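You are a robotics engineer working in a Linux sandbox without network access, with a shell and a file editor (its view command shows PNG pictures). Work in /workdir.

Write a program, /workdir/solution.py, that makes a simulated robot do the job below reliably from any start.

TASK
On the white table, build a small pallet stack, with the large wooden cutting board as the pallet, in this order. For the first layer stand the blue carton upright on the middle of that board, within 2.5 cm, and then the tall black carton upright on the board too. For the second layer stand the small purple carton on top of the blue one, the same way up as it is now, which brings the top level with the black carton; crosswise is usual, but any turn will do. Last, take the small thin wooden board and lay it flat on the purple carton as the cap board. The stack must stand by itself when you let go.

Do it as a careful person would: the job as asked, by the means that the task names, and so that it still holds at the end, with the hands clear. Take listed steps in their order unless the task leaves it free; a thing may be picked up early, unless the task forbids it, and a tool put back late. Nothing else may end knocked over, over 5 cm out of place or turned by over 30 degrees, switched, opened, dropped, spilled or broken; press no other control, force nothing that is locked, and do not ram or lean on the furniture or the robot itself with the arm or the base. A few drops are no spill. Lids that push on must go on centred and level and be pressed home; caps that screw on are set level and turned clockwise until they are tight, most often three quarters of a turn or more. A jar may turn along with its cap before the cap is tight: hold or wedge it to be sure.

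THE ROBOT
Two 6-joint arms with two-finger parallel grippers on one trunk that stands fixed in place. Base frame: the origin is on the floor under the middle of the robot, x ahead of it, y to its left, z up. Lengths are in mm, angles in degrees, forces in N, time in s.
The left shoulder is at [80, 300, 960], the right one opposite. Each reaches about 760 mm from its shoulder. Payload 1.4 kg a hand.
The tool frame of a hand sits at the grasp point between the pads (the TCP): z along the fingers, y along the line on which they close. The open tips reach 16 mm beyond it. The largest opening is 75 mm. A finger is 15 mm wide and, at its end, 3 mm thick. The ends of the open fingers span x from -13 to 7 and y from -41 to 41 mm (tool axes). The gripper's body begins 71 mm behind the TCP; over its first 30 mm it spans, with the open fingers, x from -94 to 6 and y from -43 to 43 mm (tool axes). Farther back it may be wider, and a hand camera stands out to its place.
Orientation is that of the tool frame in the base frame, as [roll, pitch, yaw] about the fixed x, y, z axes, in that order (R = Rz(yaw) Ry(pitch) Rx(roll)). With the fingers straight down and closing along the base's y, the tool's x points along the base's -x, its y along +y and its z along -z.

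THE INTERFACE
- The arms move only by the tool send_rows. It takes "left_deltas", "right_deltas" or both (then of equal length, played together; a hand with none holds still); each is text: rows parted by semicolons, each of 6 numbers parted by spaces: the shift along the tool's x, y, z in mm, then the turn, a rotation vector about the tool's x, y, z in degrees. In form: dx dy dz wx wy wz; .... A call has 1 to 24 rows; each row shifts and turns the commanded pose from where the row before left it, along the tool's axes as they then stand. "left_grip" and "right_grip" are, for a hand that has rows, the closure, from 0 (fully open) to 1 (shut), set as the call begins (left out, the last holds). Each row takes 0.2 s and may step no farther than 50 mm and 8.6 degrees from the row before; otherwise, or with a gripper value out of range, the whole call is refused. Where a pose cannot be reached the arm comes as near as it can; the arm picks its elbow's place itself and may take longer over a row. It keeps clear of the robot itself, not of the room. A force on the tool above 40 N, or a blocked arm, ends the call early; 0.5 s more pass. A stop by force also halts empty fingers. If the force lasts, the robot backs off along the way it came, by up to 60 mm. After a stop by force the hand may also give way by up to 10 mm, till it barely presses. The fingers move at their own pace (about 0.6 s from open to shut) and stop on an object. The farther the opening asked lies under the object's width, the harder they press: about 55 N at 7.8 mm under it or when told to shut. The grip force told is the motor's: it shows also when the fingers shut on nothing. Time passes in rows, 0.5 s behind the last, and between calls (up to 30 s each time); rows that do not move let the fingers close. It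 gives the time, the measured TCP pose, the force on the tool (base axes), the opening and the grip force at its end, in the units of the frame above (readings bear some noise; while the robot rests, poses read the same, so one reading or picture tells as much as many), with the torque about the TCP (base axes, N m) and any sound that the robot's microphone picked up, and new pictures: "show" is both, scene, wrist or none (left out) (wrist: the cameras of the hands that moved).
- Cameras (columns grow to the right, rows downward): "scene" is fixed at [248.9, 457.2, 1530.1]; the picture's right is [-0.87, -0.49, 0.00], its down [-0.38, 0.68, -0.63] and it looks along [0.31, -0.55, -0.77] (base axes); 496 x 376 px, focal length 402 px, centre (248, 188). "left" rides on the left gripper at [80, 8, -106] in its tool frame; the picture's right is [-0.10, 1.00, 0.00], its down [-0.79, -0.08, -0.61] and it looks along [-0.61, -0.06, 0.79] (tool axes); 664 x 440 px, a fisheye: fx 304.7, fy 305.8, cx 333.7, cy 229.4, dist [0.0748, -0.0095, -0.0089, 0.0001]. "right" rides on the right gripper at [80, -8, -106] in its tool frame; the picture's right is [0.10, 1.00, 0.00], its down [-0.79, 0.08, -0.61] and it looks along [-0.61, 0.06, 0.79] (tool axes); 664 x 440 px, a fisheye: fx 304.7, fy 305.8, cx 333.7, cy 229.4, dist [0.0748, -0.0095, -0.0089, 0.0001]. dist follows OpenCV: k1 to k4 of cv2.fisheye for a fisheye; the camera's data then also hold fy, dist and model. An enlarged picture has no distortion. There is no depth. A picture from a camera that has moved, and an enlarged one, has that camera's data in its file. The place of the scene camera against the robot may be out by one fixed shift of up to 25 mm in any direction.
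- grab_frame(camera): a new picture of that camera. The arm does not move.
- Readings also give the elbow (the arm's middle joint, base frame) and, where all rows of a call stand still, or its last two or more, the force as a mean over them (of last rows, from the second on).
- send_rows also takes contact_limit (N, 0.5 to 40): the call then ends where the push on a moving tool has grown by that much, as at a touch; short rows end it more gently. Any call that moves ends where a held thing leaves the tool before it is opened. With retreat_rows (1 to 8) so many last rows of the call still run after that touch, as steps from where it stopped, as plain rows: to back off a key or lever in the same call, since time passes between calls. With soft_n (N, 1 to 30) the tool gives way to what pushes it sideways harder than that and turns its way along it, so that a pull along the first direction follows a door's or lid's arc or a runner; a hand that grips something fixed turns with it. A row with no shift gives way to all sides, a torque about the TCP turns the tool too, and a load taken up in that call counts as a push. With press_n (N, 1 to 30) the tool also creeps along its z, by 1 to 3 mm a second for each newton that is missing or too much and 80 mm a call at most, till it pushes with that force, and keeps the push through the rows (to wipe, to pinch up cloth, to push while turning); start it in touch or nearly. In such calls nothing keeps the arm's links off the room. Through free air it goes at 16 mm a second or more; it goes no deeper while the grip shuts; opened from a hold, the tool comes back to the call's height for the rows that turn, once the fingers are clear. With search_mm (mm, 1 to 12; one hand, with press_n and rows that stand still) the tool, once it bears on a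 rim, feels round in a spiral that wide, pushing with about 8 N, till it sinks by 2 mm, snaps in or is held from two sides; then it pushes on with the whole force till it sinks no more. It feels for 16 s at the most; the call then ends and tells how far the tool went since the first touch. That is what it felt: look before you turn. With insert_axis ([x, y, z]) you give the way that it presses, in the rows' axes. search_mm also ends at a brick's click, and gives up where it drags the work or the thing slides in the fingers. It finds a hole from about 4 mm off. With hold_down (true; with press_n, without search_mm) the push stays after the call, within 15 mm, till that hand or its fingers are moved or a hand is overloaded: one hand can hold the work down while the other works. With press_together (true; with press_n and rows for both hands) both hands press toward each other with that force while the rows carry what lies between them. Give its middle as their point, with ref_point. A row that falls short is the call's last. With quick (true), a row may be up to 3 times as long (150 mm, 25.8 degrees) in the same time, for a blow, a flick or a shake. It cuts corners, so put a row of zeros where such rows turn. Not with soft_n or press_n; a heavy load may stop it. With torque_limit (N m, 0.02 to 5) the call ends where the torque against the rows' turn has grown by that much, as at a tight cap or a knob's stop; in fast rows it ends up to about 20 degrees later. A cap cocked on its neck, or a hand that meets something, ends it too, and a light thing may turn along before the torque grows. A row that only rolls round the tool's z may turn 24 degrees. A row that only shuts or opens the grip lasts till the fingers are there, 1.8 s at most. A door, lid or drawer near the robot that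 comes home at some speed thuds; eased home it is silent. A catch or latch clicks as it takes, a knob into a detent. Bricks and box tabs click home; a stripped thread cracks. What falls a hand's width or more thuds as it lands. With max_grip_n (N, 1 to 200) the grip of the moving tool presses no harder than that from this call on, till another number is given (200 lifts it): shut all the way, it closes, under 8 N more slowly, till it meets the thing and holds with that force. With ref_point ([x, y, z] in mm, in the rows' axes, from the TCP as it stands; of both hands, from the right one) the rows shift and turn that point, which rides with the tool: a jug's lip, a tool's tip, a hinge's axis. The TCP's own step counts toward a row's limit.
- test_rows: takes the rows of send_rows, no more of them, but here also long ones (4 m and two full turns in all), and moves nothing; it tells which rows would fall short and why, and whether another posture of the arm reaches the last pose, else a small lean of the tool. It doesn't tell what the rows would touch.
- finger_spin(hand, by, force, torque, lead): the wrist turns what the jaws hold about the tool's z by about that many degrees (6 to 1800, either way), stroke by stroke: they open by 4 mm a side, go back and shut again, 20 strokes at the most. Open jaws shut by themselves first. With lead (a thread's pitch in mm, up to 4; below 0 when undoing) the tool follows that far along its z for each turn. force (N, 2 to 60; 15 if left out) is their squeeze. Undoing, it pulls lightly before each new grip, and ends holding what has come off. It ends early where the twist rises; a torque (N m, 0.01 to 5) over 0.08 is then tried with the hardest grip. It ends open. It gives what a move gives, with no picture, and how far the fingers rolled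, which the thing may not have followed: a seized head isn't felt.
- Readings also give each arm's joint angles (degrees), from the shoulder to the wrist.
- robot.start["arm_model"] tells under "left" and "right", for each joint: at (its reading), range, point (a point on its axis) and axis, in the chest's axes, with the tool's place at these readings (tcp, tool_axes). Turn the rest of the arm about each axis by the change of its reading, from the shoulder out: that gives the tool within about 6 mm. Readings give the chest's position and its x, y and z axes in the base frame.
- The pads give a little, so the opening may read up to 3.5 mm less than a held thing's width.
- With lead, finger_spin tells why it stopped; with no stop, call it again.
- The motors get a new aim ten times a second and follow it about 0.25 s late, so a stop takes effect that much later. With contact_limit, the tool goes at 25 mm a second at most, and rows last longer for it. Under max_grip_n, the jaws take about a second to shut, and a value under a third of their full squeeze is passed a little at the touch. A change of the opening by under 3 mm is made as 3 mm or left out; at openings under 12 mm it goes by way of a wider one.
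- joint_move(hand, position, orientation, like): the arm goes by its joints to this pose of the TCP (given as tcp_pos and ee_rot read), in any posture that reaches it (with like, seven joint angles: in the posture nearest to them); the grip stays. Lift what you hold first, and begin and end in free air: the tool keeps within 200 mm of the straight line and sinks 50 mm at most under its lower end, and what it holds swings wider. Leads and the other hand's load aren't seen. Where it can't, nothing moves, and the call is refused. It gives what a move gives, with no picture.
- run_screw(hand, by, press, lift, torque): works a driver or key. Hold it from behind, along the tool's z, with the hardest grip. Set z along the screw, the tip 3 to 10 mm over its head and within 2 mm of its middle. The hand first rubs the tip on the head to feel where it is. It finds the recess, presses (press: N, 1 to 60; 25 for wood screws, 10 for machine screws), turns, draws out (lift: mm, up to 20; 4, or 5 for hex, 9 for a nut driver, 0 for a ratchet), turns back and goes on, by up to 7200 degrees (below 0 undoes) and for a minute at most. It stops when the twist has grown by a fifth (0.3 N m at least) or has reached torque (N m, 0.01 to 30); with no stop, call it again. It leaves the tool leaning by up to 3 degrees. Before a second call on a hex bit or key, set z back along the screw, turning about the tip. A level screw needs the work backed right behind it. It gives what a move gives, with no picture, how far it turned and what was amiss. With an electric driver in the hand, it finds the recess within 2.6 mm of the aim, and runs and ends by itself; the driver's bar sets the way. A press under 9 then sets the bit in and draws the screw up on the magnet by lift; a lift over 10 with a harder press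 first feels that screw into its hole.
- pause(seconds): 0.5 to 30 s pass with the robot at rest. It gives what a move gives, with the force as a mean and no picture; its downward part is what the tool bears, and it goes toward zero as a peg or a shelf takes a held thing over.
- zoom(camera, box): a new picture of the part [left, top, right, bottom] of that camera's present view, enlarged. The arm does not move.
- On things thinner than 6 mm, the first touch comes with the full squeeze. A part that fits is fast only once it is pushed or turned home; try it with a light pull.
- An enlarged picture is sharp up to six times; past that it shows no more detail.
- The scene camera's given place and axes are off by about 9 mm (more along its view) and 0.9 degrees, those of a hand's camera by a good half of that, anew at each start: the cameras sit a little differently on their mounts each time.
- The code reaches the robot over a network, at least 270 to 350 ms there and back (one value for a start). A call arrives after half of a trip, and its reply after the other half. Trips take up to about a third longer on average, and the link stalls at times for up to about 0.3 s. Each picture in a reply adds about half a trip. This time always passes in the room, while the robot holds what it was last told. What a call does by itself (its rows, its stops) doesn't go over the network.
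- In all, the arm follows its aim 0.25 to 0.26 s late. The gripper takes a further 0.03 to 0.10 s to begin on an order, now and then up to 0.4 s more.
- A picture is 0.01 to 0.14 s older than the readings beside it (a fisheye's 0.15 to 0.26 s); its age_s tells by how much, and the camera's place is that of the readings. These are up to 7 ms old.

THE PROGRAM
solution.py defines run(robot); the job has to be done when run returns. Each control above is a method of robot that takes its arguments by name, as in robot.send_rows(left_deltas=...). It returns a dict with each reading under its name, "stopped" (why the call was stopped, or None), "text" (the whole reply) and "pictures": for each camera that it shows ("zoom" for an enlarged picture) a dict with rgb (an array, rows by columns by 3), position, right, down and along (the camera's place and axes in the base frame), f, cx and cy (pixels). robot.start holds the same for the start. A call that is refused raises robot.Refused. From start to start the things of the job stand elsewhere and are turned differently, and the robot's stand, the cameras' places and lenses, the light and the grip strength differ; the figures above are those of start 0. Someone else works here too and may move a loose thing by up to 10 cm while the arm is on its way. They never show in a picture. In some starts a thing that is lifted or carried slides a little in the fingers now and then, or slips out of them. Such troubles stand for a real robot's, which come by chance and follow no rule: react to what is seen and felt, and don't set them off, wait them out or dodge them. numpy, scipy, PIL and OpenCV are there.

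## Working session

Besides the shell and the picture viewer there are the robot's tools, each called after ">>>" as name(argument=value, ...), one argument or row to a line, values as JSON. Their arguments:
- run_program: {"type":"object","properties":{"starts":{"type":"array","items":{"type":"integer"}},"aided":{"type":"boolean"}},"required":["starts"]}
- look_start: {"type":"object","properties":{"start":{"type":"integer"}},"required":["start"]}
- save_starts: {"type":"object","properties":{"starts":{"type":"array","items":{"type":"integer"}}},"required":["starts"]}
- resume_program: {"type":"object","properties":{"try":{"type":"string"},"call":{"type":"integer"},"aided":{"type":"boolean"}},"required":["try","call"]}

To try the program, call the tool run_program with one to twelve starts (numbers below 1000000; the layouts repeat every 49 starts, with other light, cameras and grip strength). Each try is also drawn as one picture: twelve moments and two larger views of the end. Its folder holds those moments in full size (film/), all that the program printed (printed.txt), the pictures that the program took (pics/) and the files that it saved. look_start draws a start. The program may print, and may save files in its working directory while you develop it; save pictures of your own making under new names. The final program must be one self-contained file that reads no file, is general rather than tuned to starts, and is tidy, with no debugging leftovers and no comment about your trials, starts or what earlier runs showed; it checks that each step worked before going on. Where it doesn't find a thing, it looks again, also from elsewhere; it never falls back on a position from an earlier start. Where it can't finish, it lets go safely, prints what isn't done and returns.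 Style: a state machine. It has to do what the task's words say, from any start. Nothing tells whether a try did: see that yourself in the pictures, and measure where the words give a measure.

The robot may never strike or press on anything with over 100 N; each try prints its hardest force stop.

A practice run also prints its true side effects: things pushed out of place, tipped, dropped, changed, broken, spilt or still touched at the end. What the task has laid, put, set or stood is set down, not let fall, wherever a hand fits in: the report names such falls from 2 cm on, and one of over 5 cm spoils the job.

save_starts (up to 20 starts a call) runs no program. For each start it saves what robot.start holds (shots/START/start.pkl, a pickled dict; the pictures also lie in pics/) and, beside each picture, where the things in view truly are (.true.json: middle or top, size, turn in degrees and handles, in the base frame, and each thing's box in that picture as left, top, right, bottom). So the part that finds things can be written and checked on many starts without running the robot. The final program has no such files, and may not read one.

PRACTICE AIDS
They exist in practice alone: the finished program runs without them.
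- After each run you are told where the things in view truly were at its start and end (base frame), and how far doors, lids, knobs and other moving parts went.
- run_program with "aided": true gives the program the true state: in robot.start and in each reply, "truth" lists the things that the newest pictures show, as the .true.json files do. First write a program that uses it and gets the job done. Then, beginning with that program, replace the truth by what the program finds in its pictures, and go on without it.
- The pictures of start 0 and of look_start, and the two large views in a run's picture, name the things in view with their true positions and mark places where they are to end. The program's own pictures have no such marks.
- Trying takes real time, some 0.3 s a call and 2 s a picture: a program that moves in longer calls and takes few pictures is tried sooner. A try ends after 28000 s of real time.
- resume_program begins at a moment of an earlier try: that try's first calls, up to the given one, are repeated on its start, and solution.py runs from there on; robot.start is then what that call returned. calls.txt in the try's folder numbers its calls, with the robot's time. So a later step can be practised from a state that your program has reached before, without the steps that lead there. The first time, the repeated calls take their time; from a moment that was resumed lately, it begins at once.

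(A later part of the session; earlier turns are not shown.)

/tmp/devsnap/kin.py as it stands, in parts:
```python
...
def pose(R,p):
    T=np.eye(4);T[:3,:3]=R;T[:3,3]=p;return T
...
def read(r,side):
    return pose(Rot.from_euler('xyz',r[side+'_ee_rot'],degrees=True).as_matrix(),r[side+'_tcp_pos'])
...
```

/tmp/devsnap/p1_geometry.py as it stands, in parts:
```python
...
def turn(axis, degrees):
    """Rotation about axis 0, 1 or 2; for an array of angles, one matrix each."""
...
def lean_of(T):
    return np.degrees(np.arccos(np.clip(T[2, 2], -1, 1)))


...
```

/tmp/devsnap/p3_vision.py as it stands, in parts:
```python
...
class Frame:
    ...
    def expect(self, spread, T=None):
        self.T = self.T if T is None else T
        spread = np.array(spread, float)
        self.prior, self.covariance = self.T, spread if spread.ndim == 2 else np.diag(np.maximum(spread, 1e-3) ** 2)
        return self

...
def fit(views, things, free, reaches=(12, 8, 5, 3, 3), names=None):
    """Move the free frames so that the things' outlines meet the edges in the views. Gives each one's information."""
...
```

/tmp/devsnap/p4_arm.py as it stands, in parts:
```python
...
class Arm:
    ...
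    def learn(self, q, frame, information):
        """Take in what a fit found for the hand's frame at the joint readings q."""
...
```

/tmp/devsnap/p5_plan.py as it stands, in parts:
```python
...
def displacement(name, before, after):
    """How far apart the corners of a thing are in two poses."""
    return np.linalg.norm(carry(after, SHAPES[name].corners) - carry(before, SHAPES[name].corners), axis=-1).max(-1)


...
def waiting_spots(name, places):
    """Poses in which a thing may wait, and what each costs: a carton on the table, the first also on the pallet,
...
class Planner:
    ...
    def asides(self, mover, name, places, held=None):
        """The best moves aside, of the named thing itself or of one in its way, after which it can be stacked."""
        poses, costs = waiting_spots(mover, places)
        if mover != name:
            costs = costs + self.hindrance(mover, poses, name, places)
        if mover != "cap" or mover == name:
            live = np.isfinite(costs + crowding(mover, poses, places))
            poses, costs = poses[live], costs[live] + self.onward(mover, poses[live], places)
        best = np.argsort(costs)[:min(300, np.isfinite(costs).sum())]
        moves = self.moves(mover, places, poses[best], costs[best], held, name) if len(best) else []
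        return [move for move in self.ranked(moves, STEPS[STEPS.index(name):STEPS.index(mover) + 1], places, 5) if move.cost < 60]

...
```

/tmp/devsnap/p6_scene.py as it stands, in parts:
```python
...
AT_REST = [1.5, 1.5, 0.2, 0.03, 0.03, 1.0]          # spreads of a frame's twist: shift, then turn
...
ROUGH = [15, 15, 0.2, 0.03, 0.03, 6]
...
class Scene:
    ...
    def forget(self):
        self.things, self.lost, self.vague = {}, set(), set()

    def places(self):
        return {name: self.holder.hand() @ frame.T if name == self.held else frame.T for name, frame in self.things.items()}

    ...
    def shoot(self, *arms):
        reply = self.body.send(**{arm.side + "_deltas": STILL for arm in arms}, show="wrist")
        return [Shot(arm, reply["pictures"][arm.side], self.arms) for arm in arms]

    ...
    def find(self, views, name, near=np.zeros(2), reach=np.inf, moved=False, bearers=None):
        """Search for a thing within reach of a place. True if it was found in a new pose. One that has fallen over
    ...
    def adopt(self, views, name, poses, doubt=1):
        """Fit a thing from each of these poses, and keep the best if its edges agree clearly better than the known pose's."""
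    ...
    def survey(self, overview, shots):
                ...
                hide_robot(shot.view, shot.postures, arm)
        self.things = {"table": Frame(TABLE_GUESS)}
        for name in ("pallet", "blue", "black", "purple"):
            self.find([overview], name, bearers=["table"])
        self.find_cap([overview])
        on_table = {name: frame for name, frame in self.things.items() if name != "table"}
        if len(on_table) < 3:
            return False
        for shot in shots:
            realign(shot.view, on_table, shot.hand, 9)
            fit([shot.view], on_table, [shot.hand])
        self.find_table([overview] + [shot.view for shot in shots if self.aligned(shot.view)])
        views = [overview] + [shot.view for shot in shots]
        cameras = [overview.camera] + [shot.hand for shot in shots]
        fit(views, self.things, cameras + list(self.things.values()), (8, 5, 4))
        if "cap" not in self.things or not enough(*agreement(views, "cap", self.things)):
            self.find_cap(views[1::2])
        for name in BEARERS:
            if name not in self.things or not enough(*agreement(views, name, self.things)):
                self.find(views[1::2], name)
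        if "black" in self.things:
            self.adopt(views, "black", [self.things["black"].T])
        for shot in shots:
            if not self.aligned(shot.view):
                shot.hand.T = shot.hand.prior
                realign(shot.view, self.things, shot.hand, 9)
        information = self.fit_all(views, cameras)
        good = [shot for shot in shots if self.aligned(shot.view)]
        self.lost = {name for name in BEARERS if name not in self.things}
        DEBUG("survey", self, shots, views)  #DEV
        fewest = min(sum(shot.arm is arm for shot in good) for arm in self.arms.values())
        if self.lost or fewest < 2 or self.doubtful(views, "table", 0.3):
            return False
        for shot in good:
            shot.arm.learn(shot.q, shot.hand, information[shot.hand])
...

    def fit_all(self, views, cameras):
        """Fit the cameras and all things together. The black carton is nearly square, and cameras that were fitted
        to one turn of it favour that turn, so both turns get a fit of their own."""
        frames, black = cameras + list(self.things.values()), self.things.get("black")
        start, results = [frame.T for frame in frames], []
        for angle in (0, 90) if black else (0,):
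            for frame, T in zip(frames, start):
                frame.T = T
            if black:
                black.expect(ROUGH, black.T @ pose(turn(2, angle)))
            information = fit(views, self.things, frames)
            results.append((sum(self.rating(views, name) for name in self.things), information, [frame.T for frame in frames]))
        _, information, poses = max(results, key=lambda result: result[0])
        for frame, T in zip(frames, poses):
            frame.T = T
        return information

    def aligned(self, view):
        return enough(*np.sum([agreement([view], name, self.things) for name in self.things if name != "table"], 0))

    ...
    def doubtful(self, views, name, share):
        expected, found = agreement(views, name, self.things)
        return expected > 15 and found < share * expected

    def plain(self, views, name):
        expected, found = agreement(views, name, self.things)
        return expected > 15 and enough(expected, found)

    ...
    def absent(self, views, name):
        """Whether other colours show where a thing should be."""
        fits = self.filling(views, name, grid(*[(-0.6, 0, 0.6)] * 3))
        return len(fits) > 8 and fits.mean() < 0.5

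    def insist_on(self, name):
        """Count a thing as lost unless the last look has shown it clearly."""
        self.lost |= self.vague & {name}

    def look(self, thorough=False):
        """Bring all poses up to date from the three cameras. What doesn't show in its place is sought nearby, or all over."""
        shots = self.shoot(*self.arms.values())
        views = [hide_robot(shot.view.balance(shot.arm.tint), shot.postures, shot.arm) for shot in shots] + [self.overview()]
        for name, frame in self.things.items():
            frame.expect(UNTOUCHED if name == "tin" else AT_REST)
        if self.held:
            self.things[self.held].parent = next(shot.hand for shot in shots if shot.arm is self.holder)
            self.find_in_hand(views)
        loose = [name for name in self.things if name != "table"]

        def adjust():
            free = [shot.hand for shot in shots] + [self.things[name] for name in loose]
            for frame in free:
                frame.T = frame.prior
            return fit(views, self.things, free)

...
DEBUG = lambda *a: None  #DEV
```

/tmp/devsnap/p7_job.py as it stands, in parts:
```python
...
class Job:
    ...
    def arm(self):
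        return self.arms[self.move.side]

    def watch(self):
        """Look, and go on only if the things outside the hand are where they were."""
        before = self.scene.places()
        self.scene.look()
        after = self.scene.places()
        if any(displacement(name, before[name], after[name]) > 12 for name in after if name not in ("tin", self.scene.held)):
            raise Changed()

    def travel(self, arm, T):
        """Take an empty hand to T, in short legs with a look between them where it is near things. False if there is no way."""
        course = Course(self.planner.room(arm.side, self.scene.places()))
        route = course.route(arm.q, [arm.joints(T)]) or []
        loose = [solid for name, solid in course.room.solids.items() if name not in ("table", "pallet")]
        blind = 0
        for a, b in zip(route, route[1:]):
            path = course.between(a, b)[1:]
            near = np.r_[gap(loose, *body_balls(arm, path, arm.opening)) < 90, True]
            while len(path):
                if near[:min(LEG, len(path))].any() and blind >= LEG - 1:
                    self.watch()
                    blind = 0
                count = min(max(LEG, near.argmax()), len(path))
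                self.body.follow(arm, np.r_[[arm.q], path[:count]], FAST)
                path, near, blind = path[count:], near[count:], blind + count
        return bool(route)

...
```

```bash
cd /workdir && cat /tmp/flipA.txt /tmp/flipB.txt && python3 - <<'E'
p='dev/p6_scene.py';s=open(p).read()
old=s[s.index("    def fit_all(self"):s.index("    def aligned(self")]
new='''    def fit_all(self, views, frames):
        """Fit these frames together. The black carton is nearly square, and cameras that were fitted to one turn of it
        favour that turn, so where it stands upright both turns get a fit of their own."""
        start, black, results = [frame.T for frame in frames], self.things.get("black"), []
        for crosswise in (False, True) if black and lean_of(black.T) < 45 else (False,):
            for frame, T in zip(frames, start):
                frame.T = T
            if crosswise:
                black.expect(ROUGH, black.T @ pose(turn(2, 90)))
            information = fit(views, self.things, frames)
            rating = sum(self.rating(views, name) for name in self.things) - 6 * crosswise
            results.append((rating, information, [frame.T for frame in frames]))
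        _, information, poses = max(results, key=lambda result: result[0])
        for frame, T in zip(frames, poses):
            frame.T = T
        return information

'''
s=s.replace(old,new)
s=s.replace("information = self.fit_all(views, cameras)","information = self.fit_all(views, cameras + list(self.things.values()))")
old=s[s.index("    def insist_on(self"):s.index("        shots = self.shoot(*self.arms.values())\n        views = [hide_robot")]
s=s.replace(old,'''    def look(self, thorough=False, wanted=None):
        """Bring all poses up to date from the three cameras. What doesn't show in its place is sought nearby, or all over.
        The thing that is wanted next counts as lost unless it shows clearly."""
''')
old=s[s.index("        def adjust():"):s.index("        for shot in shots:\n            shot.arm.learn(shot.q, shot.hand, information[shot.hand])\n        DEBUG(\"look\"")]
new='''        def adjust(method):
            free = [shot.hand for shot in shots] + [self.things[name] for name in loose]
            for frame in free:
                frame.T = frame.prior
            return self.fit_all(views, free) if wanted == "black" else fit(views, self.things, free)

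        information = adjust()
        for name in (name for name in loose if name != self.held):
            T = self.things[name].T
            astray = name in self.lost or self.doubtful(views, name, 0.3 if name == "tin" else 0.55)
            if (astray and self.find(views, name, T[:2, 3], np.inf if thorough else 130, moved=True)
                    or name == "black" and lean_of(T) > 45 and self.adopt(views, name, [T], 0.4)):
                self.things[name].expect(AT_REST)
                information = adjust()
        if wanted == "black":
            information = self.fit_all(views, free())
        vague = {name for name in loose if self.doubtful(views, name, 0.33)}
        self.lost = {name for name in loose if name not in ("tin", self.held) and
                     (name in vague and (name == wanted or self.absent(views, name))
                      or name in self.lost and not self.plain(views, name))}
'''
new=new.replace('''        def adjust(method):
            free = [shot.hand for shot in shots] + [self.things[name] for name in loose]
            for frame in free:
                frame.T = frame.prior
            return self.fit_all(views, free) if wanted == "black" else fit(views, self.things, free)
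''','''        def free():
            return [shot.hand for shot in shots] + [self.things[name] for name in loose]

        def adjust():
            for frame in free():
                frame.T = frame.prior
            return fit(views, self.things, free())
''')
s=s.replace(old,new)
s=s.replace("self.things, self.lost, self.vague = {}, set(), set()","self.things, self.lost = {}, set()")
open(p,'w').write(s)
p='dev/p7_job.py';s=open(p).read()
s=s.replace('''    def watch(self):
        """Look, and go on only if the things outside the hand are where they were."""
        before = self.scene.places()
        self.scene.look()
''','''    def watch(self, wanted=None):
        """Look, and go on only if the things outside the hand are where they were."""
        before = self.scene.places()
        self.scene.look(wanted=wanted)
''')
s=s.replace('''        self.watch()
        self.scene.insist_on(name)
''','''        self.watch(name)
''')
open(p,'w').write(s)
p='dev/p5_plan.py';s=open(p).read()
s=s.replace('''        poses, costs = waiting_spots(mover, places)
        if mover != name:
''','''        poses, costs = waiting_spots(mover, places)
        if not held:
            costs = np.where(displacement(mover, places[mover], poses) > 15, costs, np.inf)
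        if mover != name:
''')
open(p,'w').write(s)
E
grep -n "vague\|insist" dev/*.py tools/*.py; sed -n '/    def look/,$p' dev/p6_scene.py; cat dev/harness.py
```

```text
028_start4908 [51 d43] 60/59 [102 d43] 36/36 [105 d62] 68/68 [108 d58] 75/75 [111 d56] 23/23 [114 d59] 26/25 [117 d65] 28/28 [196 d61] 20/19 [199 d64] 45/45 [204 d44] 61/61 [248 d47] 43/25
028_start4926 [131 d69] 39/40 [134 d52] -6/33 [138 d42] 17/4 [175 d43] 61/64
028_start5894 [97 d53] 67/65 [101 d45] 74/74 [135 d50] 73/75
028_start5899 [146 d49] 63/63 [150 d47] 55/56 [199 d41] 48/30
dev/p6_scene.py:319:        vague = {name for name in loose if self.doubtful(views, name, 0.33)}
dev/p6_scene.py:321:                     (name in vague and (name == wanted or self.absent(views, name))
    def look(self, thorough=False, wanted=None):
        """Bring all poses up to date from the three cameras. What doesn't show in its place is sought nearby, or all over.
        The thing that is wanted next counts as lost unless it shows clearly."""
        shots = self.shoot(*self.arms.values())
        views = [hide_robot(shot.view.balance(shot.arm.tint), shot.postures, shot.arm) for shot in shots] + [self.overview()]
        for name, frame in self.things.items():
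            frame.expect(UNTOUCHED if name == "tin" else AT_REST)
        if self.held:
            self.things[self.held].parent = next(shot.hand for shot in shots if shot.arm is self.holder)
            self.find_in_hand(views)
        loose = [name for name in self.things if name != "table"]

        def free():
            return [shot.hand for shot in shots] + [self.things[name] for name in loose]

        def adjust():
            for frame in free():
                frame.T = frame.prior
            return fit(views, self.things, free())

        information = adjust()
        for name in (name for name in loose if name != self.held):
            T = self.things[name].T
            astray = name in self.lost or self.doubtful(views, name, 0.3 if name == "tin" else 0.55)
            if (astray and self.find(views, name, T[:2, 3], np.inf if thorough else 130, moved=True)
                    or name == "black" and lean_of(T) > 45 and self.adopt(views, name, [T], 0.4)):
                self.things[name].expect(AT_REST)
                information = adjust()
        if wanted == "black":
            information = self.fit_all(views, free())
        vague = {name for name in loose if self.doubtful(views, name, 0.33)}
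        self.lost = {name for name in loose if name not in ("tin", self.held) and
                     (name in vague and (name == wanted or self.absent(views, name))
                      or name in self.lost and not self.plain(views, name))}
        for shot in shots:
            shot.arm.learn(shot.q, shot.hand, information[shot.hand])
        DEBUG("look", self, shots, views)  #DEV


DEBUG = lambda *a: None  #DEV
"""Dev wrapper: records replies, logs estimates against truth."""
import pickle,time,copy,sys,os
import p6_scene,p7_job
from p7_job import *
from data import truth_of,tilts_of
import p4_arm,traceback
np.set_printoptions(precision=1,suppress=True,linewidth=200)
class Rec:
    def __init__(s,robot):
        s.robot=robot;s.start=robot.start;s.Refused=robot.Refused;s.log=[('start',{},s.pack(robot.start))];s.last=robot.start;s.truth={}
    def pack(s,r):
        r=dict(r);r['pictures']={k:{**p,'rgb':cv2.imencode('.png',p['rgb'])[1]} for k,p in r.get('pictures',{}).items()};return r
    def __getattr__(s,n):
        f=getattr(s.robot,n)
        def g(**k):
            r=f(**k);s.log.append((n,k,s.pack(r)))
            if 'time' in r: s.last=r
            if r.get('truth'):
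                new=truth_of(r['truth']);tl=tilts_of(r['truth'])
                for m,T in new.items():
                    if m in s.truth and (JOB is None or JOB.scene.held!=m) and (np.linalg.norm(T[:3,3]-s.truth[m][:3,3])>3 or abs((yaw_of(T)-yaw_of(s.truth[m])+180)%360-180)>3):
                        out('  !! [%d] %s moved'%(len(s.log)-1,m),s.truth[m][:3,3],'->',T[:3,3],'yaw %.0f->%.0f tilt %s'%(yaw_of(s.truth[m]),yaw_of(T),tl[m]))
                s.truth={**s.truth,**new};s.fresh=new;s.tilt=tl
            if r.get('stopped'): out('STOPPED',r['stopped'])
            for l in r['text'].split('\n'):
                if l.startswith(('sound','heard')) or 'thud' in l: out('SOUND',l)
            return r
        return g
F=None;R=None;JOB=None;T0=time.process_time()
def out(*a): print(*a,file=F,flush=True)
def ratio(v,n,th):
    e,f=agreement(v,n,th);return '%d/%d'%(f,e)
GAUGE=np.eye(4)
def gauge(P,tr,names):
    A=np.array([P[n][:2,3] for n in names]);B=np.array([tr[n][:2,3] for n in names]);w=np.ones(len(A))
    for _ in range(8):
        a,b=w@A/w.sum(),w@B/w.sum();u,v=A-a,B-b
        G=pose(turn(2,np.degrees(np.arctan2(w@(u[:,0]*v[:,1]-u[:,1]*v[:,0]),w@(u*v).sum(1)))));G[:2,3]=b-G[:2,:2]@a
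        w=1/(1+((A@G[:2,:2].T+G[:2,3]-B)**2).sum(1)/9)
    return G
def debug(kind,sc,shots,views):
    P=sc.places();tr=getattr(R,'fresh',{});s=[]
    if kind=='survey':
        tr=R.truth
        out(' views',[ '%.2f'%np.divide(*np.sum([agreement([v],n,sc.things) for n in sc.things if n!='table'],0)[::-1]) for v in views])
    common=[n for n in R.truth if n in P and n!=sc.held and n in tr]
    global GAUGE
    if kind=='survey' and len(common)>2: GAUGE=gauge(P,tr,common)
    P={n:GAUGE@T for n,T in P.items()}
    for n in sc.things:
        if n=='table': continue
        e_,f_=agreement(views,n,sc.things)
        t='%s %s'%(n[:3].upper() if n==sc.held else n[:3],'+'.join(ratio([v],n,sc.things) for v in views) if kind=='look' else ratio(views,n,sc.things));bad=f_<0.55*e_ and e_>15
        if n in tr:
            e=P[n][:3,3]-tr[n][:3,3];y=(yaw_of(P[n])-yaw_of(tr[n])+90)%180-90 if n!='tin' else 0;t+='(%.0f,%.0f,%.0f,%.0f)'%(*e,y)
            bad|=np.linalg.norm(e)>6 or abs(y)>3
        if bad or n==sc.held or kind=='survey': s.append(('*' if bad else '')+t)
    x=''
    if sc.held:
        f=sc.things[sc.held];x='grasp %s lean %.1f/%s z %.0f'%(sc.grasp()[:3,3],lean_of(P[sc.held]),getattr(R,'tilt',{}).get(sc.held,''),P[sc.held][2,3])
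    out('  [%d]'%(len(R.log)-1),' '.join(s),x,sc.lost or '')
def log(state,job):
    global JOB;JOB=job
    m=job.move;x=''
    if state=='carry': return
    if m and state in('fetch','set_down'): x='%s %s cost %.1f serves %s%s tilt %.0f at %s target %s'%(m.name,m.side,m.cost,m.serves,'' if m.hover else ' DRAG',np.degrees(np.arcsin(-m.grasp[2,0])),m.grasp[:3,3],m.target[:3,3])
    if m and state in('gripped','released','let_go','unloaded'): a=job.arms[m.side];x='open %.1f force %s grip %s'%(a.opening,np.array(R.last[m.side+'_force']),R.last[m.side+'_grasp_force'])
    out('%s t=%.0f cpu=%.0f'%(state,R.last['time'],time.process_time()-T0),x)
def note(arm,call,d,a):
    if d>9 or a>2.5: out('   dev [%d] %.0f mm %.1f deg'%(len(R.log)-1,d,a))
p4_arm.NOTE=note;p6_scene.DEBUG=debug;p7_job.LOG=log
def run(robot):
    global F,R
    F=open('trace.txt','w');R=Rec(robot)
    try: p7_job.run(R)
    except Exception: out(traceback.format_exc());raise
    finally: pickle.dump(R.log,open('log.pkl','wb'))
```

```bash
cd /workdir && python3 - <<'E'
p='dev/p6_scene.py';s=open(p).read()
old=s[s.index("    def fit_all(self"):s.index("    def aligned(self")]
new='''    def fit_all(self, views, frames):
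        """Fit these frames together. The black carton is nearly square, and cameras that were fitted to one turn of it
        favour that turn, so where it stands upright both turns get a fit of their own."""
        black = self.things.get("black")
        if black is None or lean_of(black.T) > 45:
            return fit(views, self.things, frames)
        start, results = [frame.T for frame in frames], []
        for angle, handicap in ((0, 0), (90, 10)):
            for frame, T in zip(frames, start):
                frame.T = T
            black.expect(ROUGH, black.T @ pose(turn(2, angle)))
            information = fit(views, self.things, frames)
            rating = sum(self.rating(views, name) for name in self.things) - handicap
            results.append((rating, information, [frame.T for frame in frames]))
        _, information, poses = max(results, key=lambda result: result[0])
        for frame, T in zip(frames, poses):
            frame.T = T
        return information

'''
s=s.replace(old,new)
open(p,'w').write(s)
E
sleep 500; cat /tmp/flipA.txt /tmp/flipB.txt
```

```text
028_start4908 [51 d43] 60/59 [102 d43] 36/36 [105 d62] 68/68 [108 d58] 75/75 [111 d56] 23/23 [114 d59] 26/25 [117 d65] 28/28 [196 d61] 20/19 [199 d64] 45/45 [204 d44] 61/61 [248 d47] 43/25
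028_start4926 [131 d69] 39/40 [134 d52] -6/33 [138 d42] 17/4 [175 d43] 61/64
028_start4937 [115 d62] 60/65 [138 d40] 29/33 [175 d43] 57/58 [244 d69] 31/31
028_start5881 [131 d57] 39/43 [135 d50] 34/34 [181 d39] 25/24 [184 d69] 17/18 [245 d70] 25/17
028_start5894 [97 d53] 67/65 [101 d45] 74/74 [135 d50] 73/75
028_start5899 [146 d49] 63/63 [150 d47] 55/56 [199 d41] 48/30
028_start5901 [48 d53] 70/71 [81 d43] 80/81 [84 d48] 68/68 [87 d66] 47/47 [184 d60] 23/23 [187 d44] 34/34 [191 d41] 35/28 [245 d47] 64/68
028_start5902 [46 d46] 58/54 [78 d41] 79/83 [81 d37] 59/56 [84 d35] 43/37 [87 d46] 39/39 [220 d68] 37/35 [224 d68] 52/52 [228 d46] 53/52 [267 d42] 38/12 [329 d68] 31/31
```

```bash
cd /workdir; cat /tmp/flipA.txt /tmp/flipB.txt; pgrep -af flip.py; diff -u dev_bak_028/p6_scene.py dev/p6_scene.py; diff -u dev_bak_028/p5_plan.py dev/p5_plan.py
```

```text
028_start4908 [51 d43] 60/59 [102 d43] 36/36 [105 d62] 68/68 [108 d58] 75/75 [111 d56] 23/23 [114 d59] 26/25 [117 d65] 28/28 [196 d61] 20/19 [199 d64] 45/45 [204 d44] 61/61 [248 d47] 43/25
028_start4926 [131 d69] 39/40 [134 d52] -6/33 [138 d42] 17/4 [175 d43] 61/64
028_start4937 [115 d62] 60/65 [138 d40] 29/33 [175 d43] 57/58 [244 d69] 31/31
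028_start5881 [131 d57] 39/43 [135 d50] 34/34 [181 d39] 25/24 [184 d69] 17/18 [245 d70] 25/17
028_start5884 [140 d45] 48/48 [188 d47] 68/67 [304 d61] 18/18
028_start5894 [97 d53] 67/65 [101 d45] 74/74 [135 d50] 73/75
028_start5899 [146 d49] 63/63 [150 d47] 55/56 [199 d41] 48/30
028_start5901 [48 d53] 70/71 [81 d43] 80/81 [84 d48] 68/68 [87 d66] 47/47 [184 d60] 23/23 [187 d44] 34/34 [191 d41] 35/28 [245 d47] 64/68
028_start5902 [46 d46] 58/54 [78 d41] 79/83 [81 d37] 59/56 [84 d35] 43/37 [87 d46] 39/39 [220 d68] 37/35 [224 d68] 52/52 [228 d46] 53/52 [267 d42] 38/12 [329 d68] 31/31
028_start5910 [114 d62] 23/24 [119 d44] 64/42 [160 d40] 56/54
--- dev_bak_028/p6_scene.py	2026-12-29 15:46:02.706745318 +0000
+++ dev/p6_scene.py	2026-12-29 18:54:35.620842456 +0000
@@ -72,7 +72,7 @@
         self.forget()
 
     def forget(self):
-        self.things, self.lost, self.vague = {}, set(), set()
+        self.things, self.lost = {}, set()
 
     def places(self):
         return {name: self.holder.hand() @ frame.T if name == self.held else frame.T for name, frame in self.things.items()}
@@ -190,7 +190,7 @@
             if not self.aligned(shot.view):
                 shot.hand.T = shot.hand.prior
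                 realign(shot.view, self.things, shot.hand, 9)
-        information = fit(views, self.things, cameras + list(self.things.values()))
+        information = self.fit_all(views, cameras + list(self.things.values()))
         good = [shot for shot in shots if self.aligned(shot.view)]
         self.lost = {name for name in BEARERS if name not in self.things}
         DEBUG("survey", self, shots, views)  #DEV
@@ -201,6 +201,25 @@
             shot.arm.learn(shot.q, shot.hand, information[shot.hand])
         return True
 
+    def fit_all(self, views, frames):
+        """Fit these frames together. The black carton is nearly square, and cameras that were fitted to one turn of it
+        favour that turn, so where it stands upright both turns get a fit of their own."""
+        black = self.things.get("black")
+        if black is None or lean_of(black.T) > 45:
+            return fit(views, self.things, frames)
+        start, results = [frame.T for frame in frames], []
+        for angle, handicap in ((0, 0), (90, 10)):
+            for frame, T in zip(frames, start):
+                frame.T = T
+            black.expect(ROUGH, black.T @ pose(turn(2, angle)))
+            information = fit(views, self.things, frames)
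+            rating = sum(self.rating(views, name) for name in self.things) - handicap
+            results.append((rating, information, [frame.T for frame in frames]))
+        _, information, poses = max(results, key=lambda result: result[0])
+        for frame, T in zip(frames, poses):
+            frame.T = T
+        return information
+
     def aligned(self, view):
         return enough(*np.sum([agreement([view], name, self.things) for name in self.things if name != "table"], 0))
 
@@ -269,12 +288,9 @@
         fits = self.filling(views, name, grid(*[(-0.6, 0, 0.6)] * 3))
         return len(fits) > 8 and fits.mean() < 0.5
 
-    def insist_on(self, name):
-        """Count a thing as lost unless the last look has shown it clearly."""
-        self.lost |= self.vague & {name}
-
-    def look(self, thorough=False):
-        """Bring all poses up to date from the three cameras. What doesn't show in its place is sought nearby, or all over."""
+    def look(self, thorough=False, wanted=None):
+        """Bring all poses up to date from the three cameras. What doesn't show in its place is sought nearby, or all over.
+        The thing that is wanted next counts as lost unless it shows clearly."""
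         shots = self.shoot(*self.arms.values())
         views = [hide_robot(shot.view.balance(shot.arm.tint), shot.postures, shot.arm) for shot in shots] + [self.overview()]
         for name, frame in self.things.items():
@@ -284,11 +300,13 @@
             self.find_in_hand(views)
         loose = [name for name in self.things if name != "table"]
 
+        def free():
+            return [shot.hand for shot in shots] + [self.things[name] for name in loose]
+
         def adjust():
-            free = [shot.hand for shot in shots] + [self.things[name] for name in loose]
-            for frame in free:
+            for frame in free():
                 frame.T = frame.prior
-            return fit(views, self.things, free)
+            return fit(views, self.things, free())
 
         information = adjust()
         for name in (name for name in loose if name != self.held):
@@ -298,9 +316,12 @@
                     or name == "black" and lean_of(T) > 45 and self.adopt(views, name, [T], 0.4)):
                 self.things[name].expect(AT_REST)
                 information = adjust()
-        self.vague = {name for name in loose if self.doubtful(views, name, 0.33)}
+        if wanted == "black":
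+            information = self.fit_all(views, free())
+        vague = {name for name in loose if self.doubtful(views, name, 0.33)}
         self.lost = {name for name in loose if name not in ("tin", self.held) and
-                     (name in self.vague and self.absent(views, name) or name in self.lost and not self.plain(views, name))}
+                     (name in vague and (name == wanted or self.absent(views, name))
+                      or name in self.lost and not self.plain(views, name))}
         for shot in shots:
             shot.arm.learn(shot.q, shot.hand, information[shot.hand])
         DEBUG("look", self, shots, views)  #DEV
--- dev_bak_028/p5_plan.py	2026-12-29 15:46:02.706007738 +0000
+++ dev/p5_plan.py	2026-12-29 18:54:14.184734253 +0000
@@ -81,6 +81,8 @@
     """The ways of an empty hand. Its states are joint readings."""
 
     WEIGHTS = np.array([9.0, 9.0, 7.0, 4.0, 3.5, 2.5])         # mm of travel for a unit of state
+    # The clearance asked for, how fast it has to grow from that at the ends, and how far to the sides a way is sought.
+    ATTEMPTS = ((35, 0.4, 0), (35, 0.15, 0), (24, 0.1, 0), (14, 0.06, 0), (14, 0.06, 110), (9, 0.04, 0))
 
     def __init__(self, room):
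         self.room, self.arm = room, room.arm
@@ -124,7 +126,7 @@
         room = self.room_at(ends)
         rng = np.random.default_rng(0)
         outward = inward = None
-        for margin, widening in ((35, 0.4), (35, 0.15), (24, 0.1), (14, 0.06), (9, 0.04)):
+        for margin, widening, sweep in self.ATTEMPTS:
             def passable(states):
                 distance = np.linalg.norm((states[:, None] - ends) * self.WEIGHTS, axis=2)
                 return self.room_at(states) >= np.minimum(margin, (np.maximum(room, -30) - 2 + widening * distance).min(1))
@@ -141,6 +143,8 @@
             t = rng.uniform(-0.3, 1.3, (700, 1)).clip(0, 1)
             samples = (1 - t) * rng.choice(outward, 700) + t * rng.choice(inward, 700)
             samples += rng.normal(size=samples.shape) * rng.choice([8, 25, 60], (700, 1)) / self.WEIGHTS
+            if sweep:
+                samples[:, :2] += rng.normal(size=(700, 2)) * sweep / self.WEIGHTS[:2]
             samples = np.r_[hints, outward[1:], inward[1:], samples]
             found = self.cheapest(np.r_[ends, samples[passable(samples)][:230]], len(ends), sound)
             if found is not None:
@@ -400,6 +404,7 @@
 
     def __init__(self, arms):
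         self.arms = arms
+        self.bold = False               # whether a move may be planned as near to the limits as one that has begun
 
     def room(self, side, places):
         return Room(self.arms[side], self.arms[other(side)], places)
@@ -411,7 +416,7 @@
     def picks(self, side, name, places, hover=HOVER):
         """The best grasps of a thing where it stands, and their costs."""
         grasps, costs = (GRASPS if hover else END_GRASPS)[name]
-        costs = costs + berths(self.room(side, places), name, places[name][None], grasps, hover)[0][:, 0]
+        costs = costs + berths(self.room(side, places), name, places[name][None], grasps, hover, self.bold)[0][:, 0]
         best = np.argsort(costs)[:min(32, np.isfinite(costs).sum())]
         return grasps[best], costs[best]
 
@@ -423,7 +428,8 @@
         for side in [held[0]] if held else SIDES:
             grasps, picks = (held[1][None], np.zeros(1)) if held else self.picks(side, name, places, hover)
             if len(grasps) and len(poses):
-                total = picks[:, None] + costs + berths(self.room(side, places), name, poses, grasps, hover, bool(held))[0]
+                total = berths(self.room(side, places), name, poses, grasps, hover, self.bold or bool(held))[0]
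+                total += picks[:, None] + costs
                 found += [Move(total[g, p], side, name, grasps[g], poses[p], serves, hover) for p, g in enumerate(total.argmin(0))
                           if np.isfinite(total[g, p])]
         return sorted(found, key=lambda move: move.cost)
@@ -500,6 +506,8 @@
     def asides(self, mover, name, places, held=None):
         """The best moves aside, of the named thing itself or of one in its way, after which it can be stacked."""
         poses, costs = waiting_spots(mover, places)
+        if not held:
+            costs = np.where(displacement(mover, places[mover], poses) > 15, costs, np.inf)
         if mover != name:
             costs = costs + self.hindrance(mover, poses, name, places)
         if mover != "cap" or mover == name:
```

```bash
cd /workdir && pkill -f flip.py; cat tools/stub.sh; ls -d runs/031*; ls runs/031_start6899; cat runs/031_start6899/solution.py 2>/dev/null | head -30
```

```text
printf "import sys;sys.path.insert(0,'/workdir/dev')\nfrom harness import run\n" > /workdir/solution.py
runs/031_start6862
runs/031_start6868
runs/031_start6893
runs/031_start6899
calls.txt
film
film.png
log.pkl
pics
printed.txt
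solution.py
trace.txt
import sys;sys.path.insert(0,'/workdir/dev')
from harness import run
import p6_scene
from p6_scene import *
S=p6_scene.Scene;keep=S.survey;adopt=S.adopt
def survey(s,*a):
    ok=keep(s,*a);f=s.things['black'];f.T=f.T@pose(turn(2,90));s.forced=True;return ok
def ad(s,views,name,*a):
    return False if name=='black' and getattr(s,'forced',False) else adopt(s,views,name,*a)
put=S.put
def p(s,name,T):
    if name=='black': s.forced=False
    put(s,name,T)
S.survey=survey;S.adopt=ad;S.put=p
```

```bash
cd /workdir && cp runs/031_start6899/solution.py solution.py && cp -r dev dev_bak_032 && for d in runs/031_*; do echo $d; grep -nE '^fetch.*black|^enter|!!|back_out' $d/trace.txt | head -12; done
```

```text
runs/031_start6862
11:enter t=128 cpu=38 
31:fetch t=216 cpu=80 black right cost 9.7 serves None tilt 70 at [ 0.   0.  48.5] target [636.1  63.9 876.4]
57:enter t=393 cpu=152 
58:  !! [166] black moved [452. 248. 862.] -> [457. 249. 863.] yaw -16->-6 tilt 0
59:  !! [168] black moved [457. 250. 863.] -> [462. 292. 866.] yaw -6->-6 tilt 23
60:  !! [169] black moved [462. 292. 866.] -> [392. 554.  35.] yaw -6->132 tilt 90
65:back_out t=418 cpu=155 
runs/031_start6868
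5:fetch t=67 cpu=25 black right cost 16.1 serves blue tilt 60 at [ 0.   0.  48.5] target [ 432.6 -244.3  862.5]
12:enter t=120 cpu=31 
13:  !! [49] black moved [424. 194. 862.] -> [426. 200. 864.] yaw -14->-14 tilt 3
14:  !! [51] black moved [426. 202. 865.] -> [476. 405. 363.] yaw -14->2 tilt 138
15:  !! [52] black moved [476. 405. 363.] -> [262. 499.  30.] yaw 2->105 tilt 90
20:back_out t=145 cpu=33 
runs/031_start6893
14:enter t=127 cpu=24 
34:fetch t=209 cpu=57 black left cost 9.5 serves None tilt 20 at [ 0.   0.  48.5] target [405.   44.8 876.5]
45:enter t=292 cpu=92 
46:  !! [128] black moved [522. 170. 862.] -> [524. 165. 864.] yaw -154->-154 tilt 3
47:  !! [130] black moved [525. 163. 864.] -> [597.  45. 803.] yaw -154->-167 tilt 84
48:  !! [131] black moved [597.  45. 803.] -> [602.  47. 803.] yaw -167->-170 tilt 84
49:  !! [132] black moved [602.  47. 803.] -> [605.  48. 802.] yaw -170->-172 tilt 84
52:  !! [133] black moved [605.  48. 802.] -> [615.  53. 802.] yaw -172->176 tilt 84
54:back_out t=319 cpu=96 
runs/031_start6899
10:enter t=126 cpu=44 
33:fetch t=248 cpu=102 black left cost 13.1 serves None tilt 20 at [ 0.   0.  48.5] target [347.2  26.5 876.5]
40:enter t=298 cpu=126 
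44:back_out t=317 cpu=127 
47:fetch t=325 cpu=145 black left cost 13.7 serves None tilt 20 at [ 0.   0.  48.5] target [347.2  26.2 876.4]
56:enter t=382 cpu=155 
69:  !! [170] black moved [401. 144. 863.] -> [399. 147. 862.] yaw 76->72 tilt 0
72:fetch t=433 cpu=180 black right cost 13.2 serves None tilt 40 at [ 0.   0.  60.5] target [ 521.5 -117.5  876.5]
79:enter t=491 cpu=184 
112:  !! [274] purple moved [ 360. -219.  795.] -> [ 441. -216.  795.] yaw 149->153 tilt 0
121:enter t=664 cpu=233 
143:enter t=744 cpu=254 
```

>>> run_program(
  starts=[6862,6868,6893,6899],
  aided=true,
)

```text
start 6862: the program ran to its end; ended at 863 s after 418 calls; force stops 0; side effects: none; picture: runs/032_start6862/film.png
truly, at the start (base frame, mm): descaler box middle [694.0, 198.0, 825.0], turned 0.0 degrees; fruit board top [639.0, -38.0, 774.0], turned 96.0 degrees; clip box middle [452.0, 248.0, 862.0], turned -16.0 degrees; cream charger box middle [462.0, -302.0, 795.0], turned 8.0 degrees; sandwich board middle [620.0, -320.0, 885.0], turned 0.0 degrees; caddy tin middle [620.0, -320.0, 820.0], turned 0.0 degrees; wooden board middle [639.0, -38.0, 767.0], turned 96.0 degrees
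truly, at the end (base frame, mm): descaler box middle [638.0, -37.0, 839.0], turned -55.0 degrees; fruit board top [639.0, -38.0, 774.0], turned 95.0 degrees; clip box middle [576.0, 52.0, 876.0], turned 5.0 degrees; cream charger box middle [638.0, -39.0, 938.0], turned 36.0 degrees; sandwich board middle [639.0, -45.0, 978.0], turned 26.0 degrees; caddy tin middle [620.0, -320.0, 820.0], turned 0.0 degrees
truly, parts that move: bean-to-cup steam wand turns from 0 (shut) to 50 (open) degrees: -0 at the start, -0 to -0 on the way, -0 at the end
The stack is built.

start 6868: the program ran to its end; ended at 675 s after 338 calls; force stops 0; side effects: none; picture: runs/032_start6868/film.png
truly, at the start (base frame, mm): descaler box middle [536.0, 148.0, 825.0], turned 0.0 degrees; clip box middle [424.0, 194.0, 862.0], turned -14.0 degrees; cream charger box middle [531.0, -315.0, 795.0], turned -105.0 degrees; sandwich board middle [620.0, -370.0, 885.0], turned 0.0 degrees; caddy tin middle [620.0, -370.0, 820.0], turned 0.0 degrees; wooden board middle [584.0, -75.0, 767.0], turned 178.0 degrees; menu wedge middle [700.0, 410.0, 665.0], turned -90.0 degrees
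truly, at the end (base frame, mm): descaler box middle [582.0, -78.0, 839.0], turned -2.0 degrees; fruit board top [584.0, -75.0, 774.0], turned 178.0 degrees; clip box middle [489.0, -17.0, 876.0], turned -92.0 degrees; cream charger box middle [590.0, -264.0, 795.0], turned -108.0 degrees; sandwich board middle [620.0, -370.0, 885.0], turned 0.0 degrees; caddy tin middle [620.0, -370.0, 820.0], turned 0.0 degrees
truly, parts that move: bean-to-cup steam wand turns from 0 (shut) to 50 (open) degrees: -0 at the start, -0 to -0 on the way, -0 at the end
Not done: no safe way was found to move the purple carton. The purple carton is not in place on the blue carton. The cap board is not in place on the purple carton.

start 6893: the program ran to its end; ended at 805 s after 404 calls; force stops 0; side effects: none; picture: runs/032_start6893/film.png
truly, at the start (base frame, mm): descaler box middle [707.0, 60.0, 825.0], turned 0.0 degrees; fruit board top [484.0, -35.0, 774.0], turned -16.0 degrees; clip box middle [522.0, 170.0, 862.0], turned -154.0 degrees; cream charger box middle [442.0, -334.0, 795.0], turned 142.0 degrees; sandwich board middle [620.0, -320.0, 885.0], turned 0.0 degrees; caddy tin middle [620.0, -320.0, 820.0], turned 0.0 degrees; wooden board middle [484.0, -35.0, 767.0], turned -16.0 degrees; menu wedge middle [700.0, 460.0, 665.0], turned -90.0 degrees
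truly, at the end (base frame, mm): descaler box middle [483.0, -35.0, 839.0], turned -15.0 degrees; fruit board top [484.0, -35.0, 774.0], turned -16.0 degrees; clip box middle [405.0, 44.0, 876.0], turned -106.0 degrees; cream charger box middle [482.0, -33.0, 938.0], turned -106.0 degrees; sandwich board middle [483.0, -31.0, 978.0], turned 53.0 degrees; caddy tin middle [620.0, -320.0, 820.0], turned 0.0 degrees
truly, parts that move: bean-to-cup steam wand turns from 0 (shut) to 50 (open) degrees: -0 at the start, -0 to -0 on the way, -0 at the end
The stack is built.

start 6899: the program ran to its end; ended at 778 s after 356 calls; force stops 0; side effects: none; picture: runs/032_start6899/film.png
truly, at the start (base frame, mm): descaler box middle [674.0, 247.0, 825.0], turned 0.0 degrees; fruit board top [430.0, -39.0, 774.0], turned -11.0 degrees; clip box middle [411.0, 142.0, 862.0], turned 78.0 degrees; cream charger box middle [360.0, -219.0, 795.0], turned 149.0 degrees; sandwich board middle [570.0, -270.0, 885.0], turned 0.0 degrees; caddy tin middle [570.0, -270.0, 820.0], turned 0.0 degrees; wooden board middle [430.0, -39.0, 767.0], turned -11.0 degrees; menu wedge middle [650.0, 510.0, 665.0], turned -90.0 degrees
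truly, at the end (base frame, mm): descaler box middle [429.0, -40.0, 839.0], turned -11.0 degrees; fruit board top [430.0, -39.0, 774.0], turned -11.0 degrees; clip box middle [338.0, 43.0, 876.0], turned 80.0 degrees; cream charger box middle [426.0, -41.0, 938.0], turned -175.0 degrees; sandwich board middle [428.0, -41.0, 978.0], turned 35.0 degrees; bean-to-cup steam wand middle [258.0, -790.0, 1106.0], turned to -0.0 degrees (shut 0.0, open 50.0); caddy tin middle [570.0, -270.0, 820.0], turned 0.0 degrees
truly, parts that move: bean-to-cup steam wand turns from 0 (shut) to 50 (open) degrees: -0 at the start, -0 to -0 on the way, -0 at the end
The stack is built.
```

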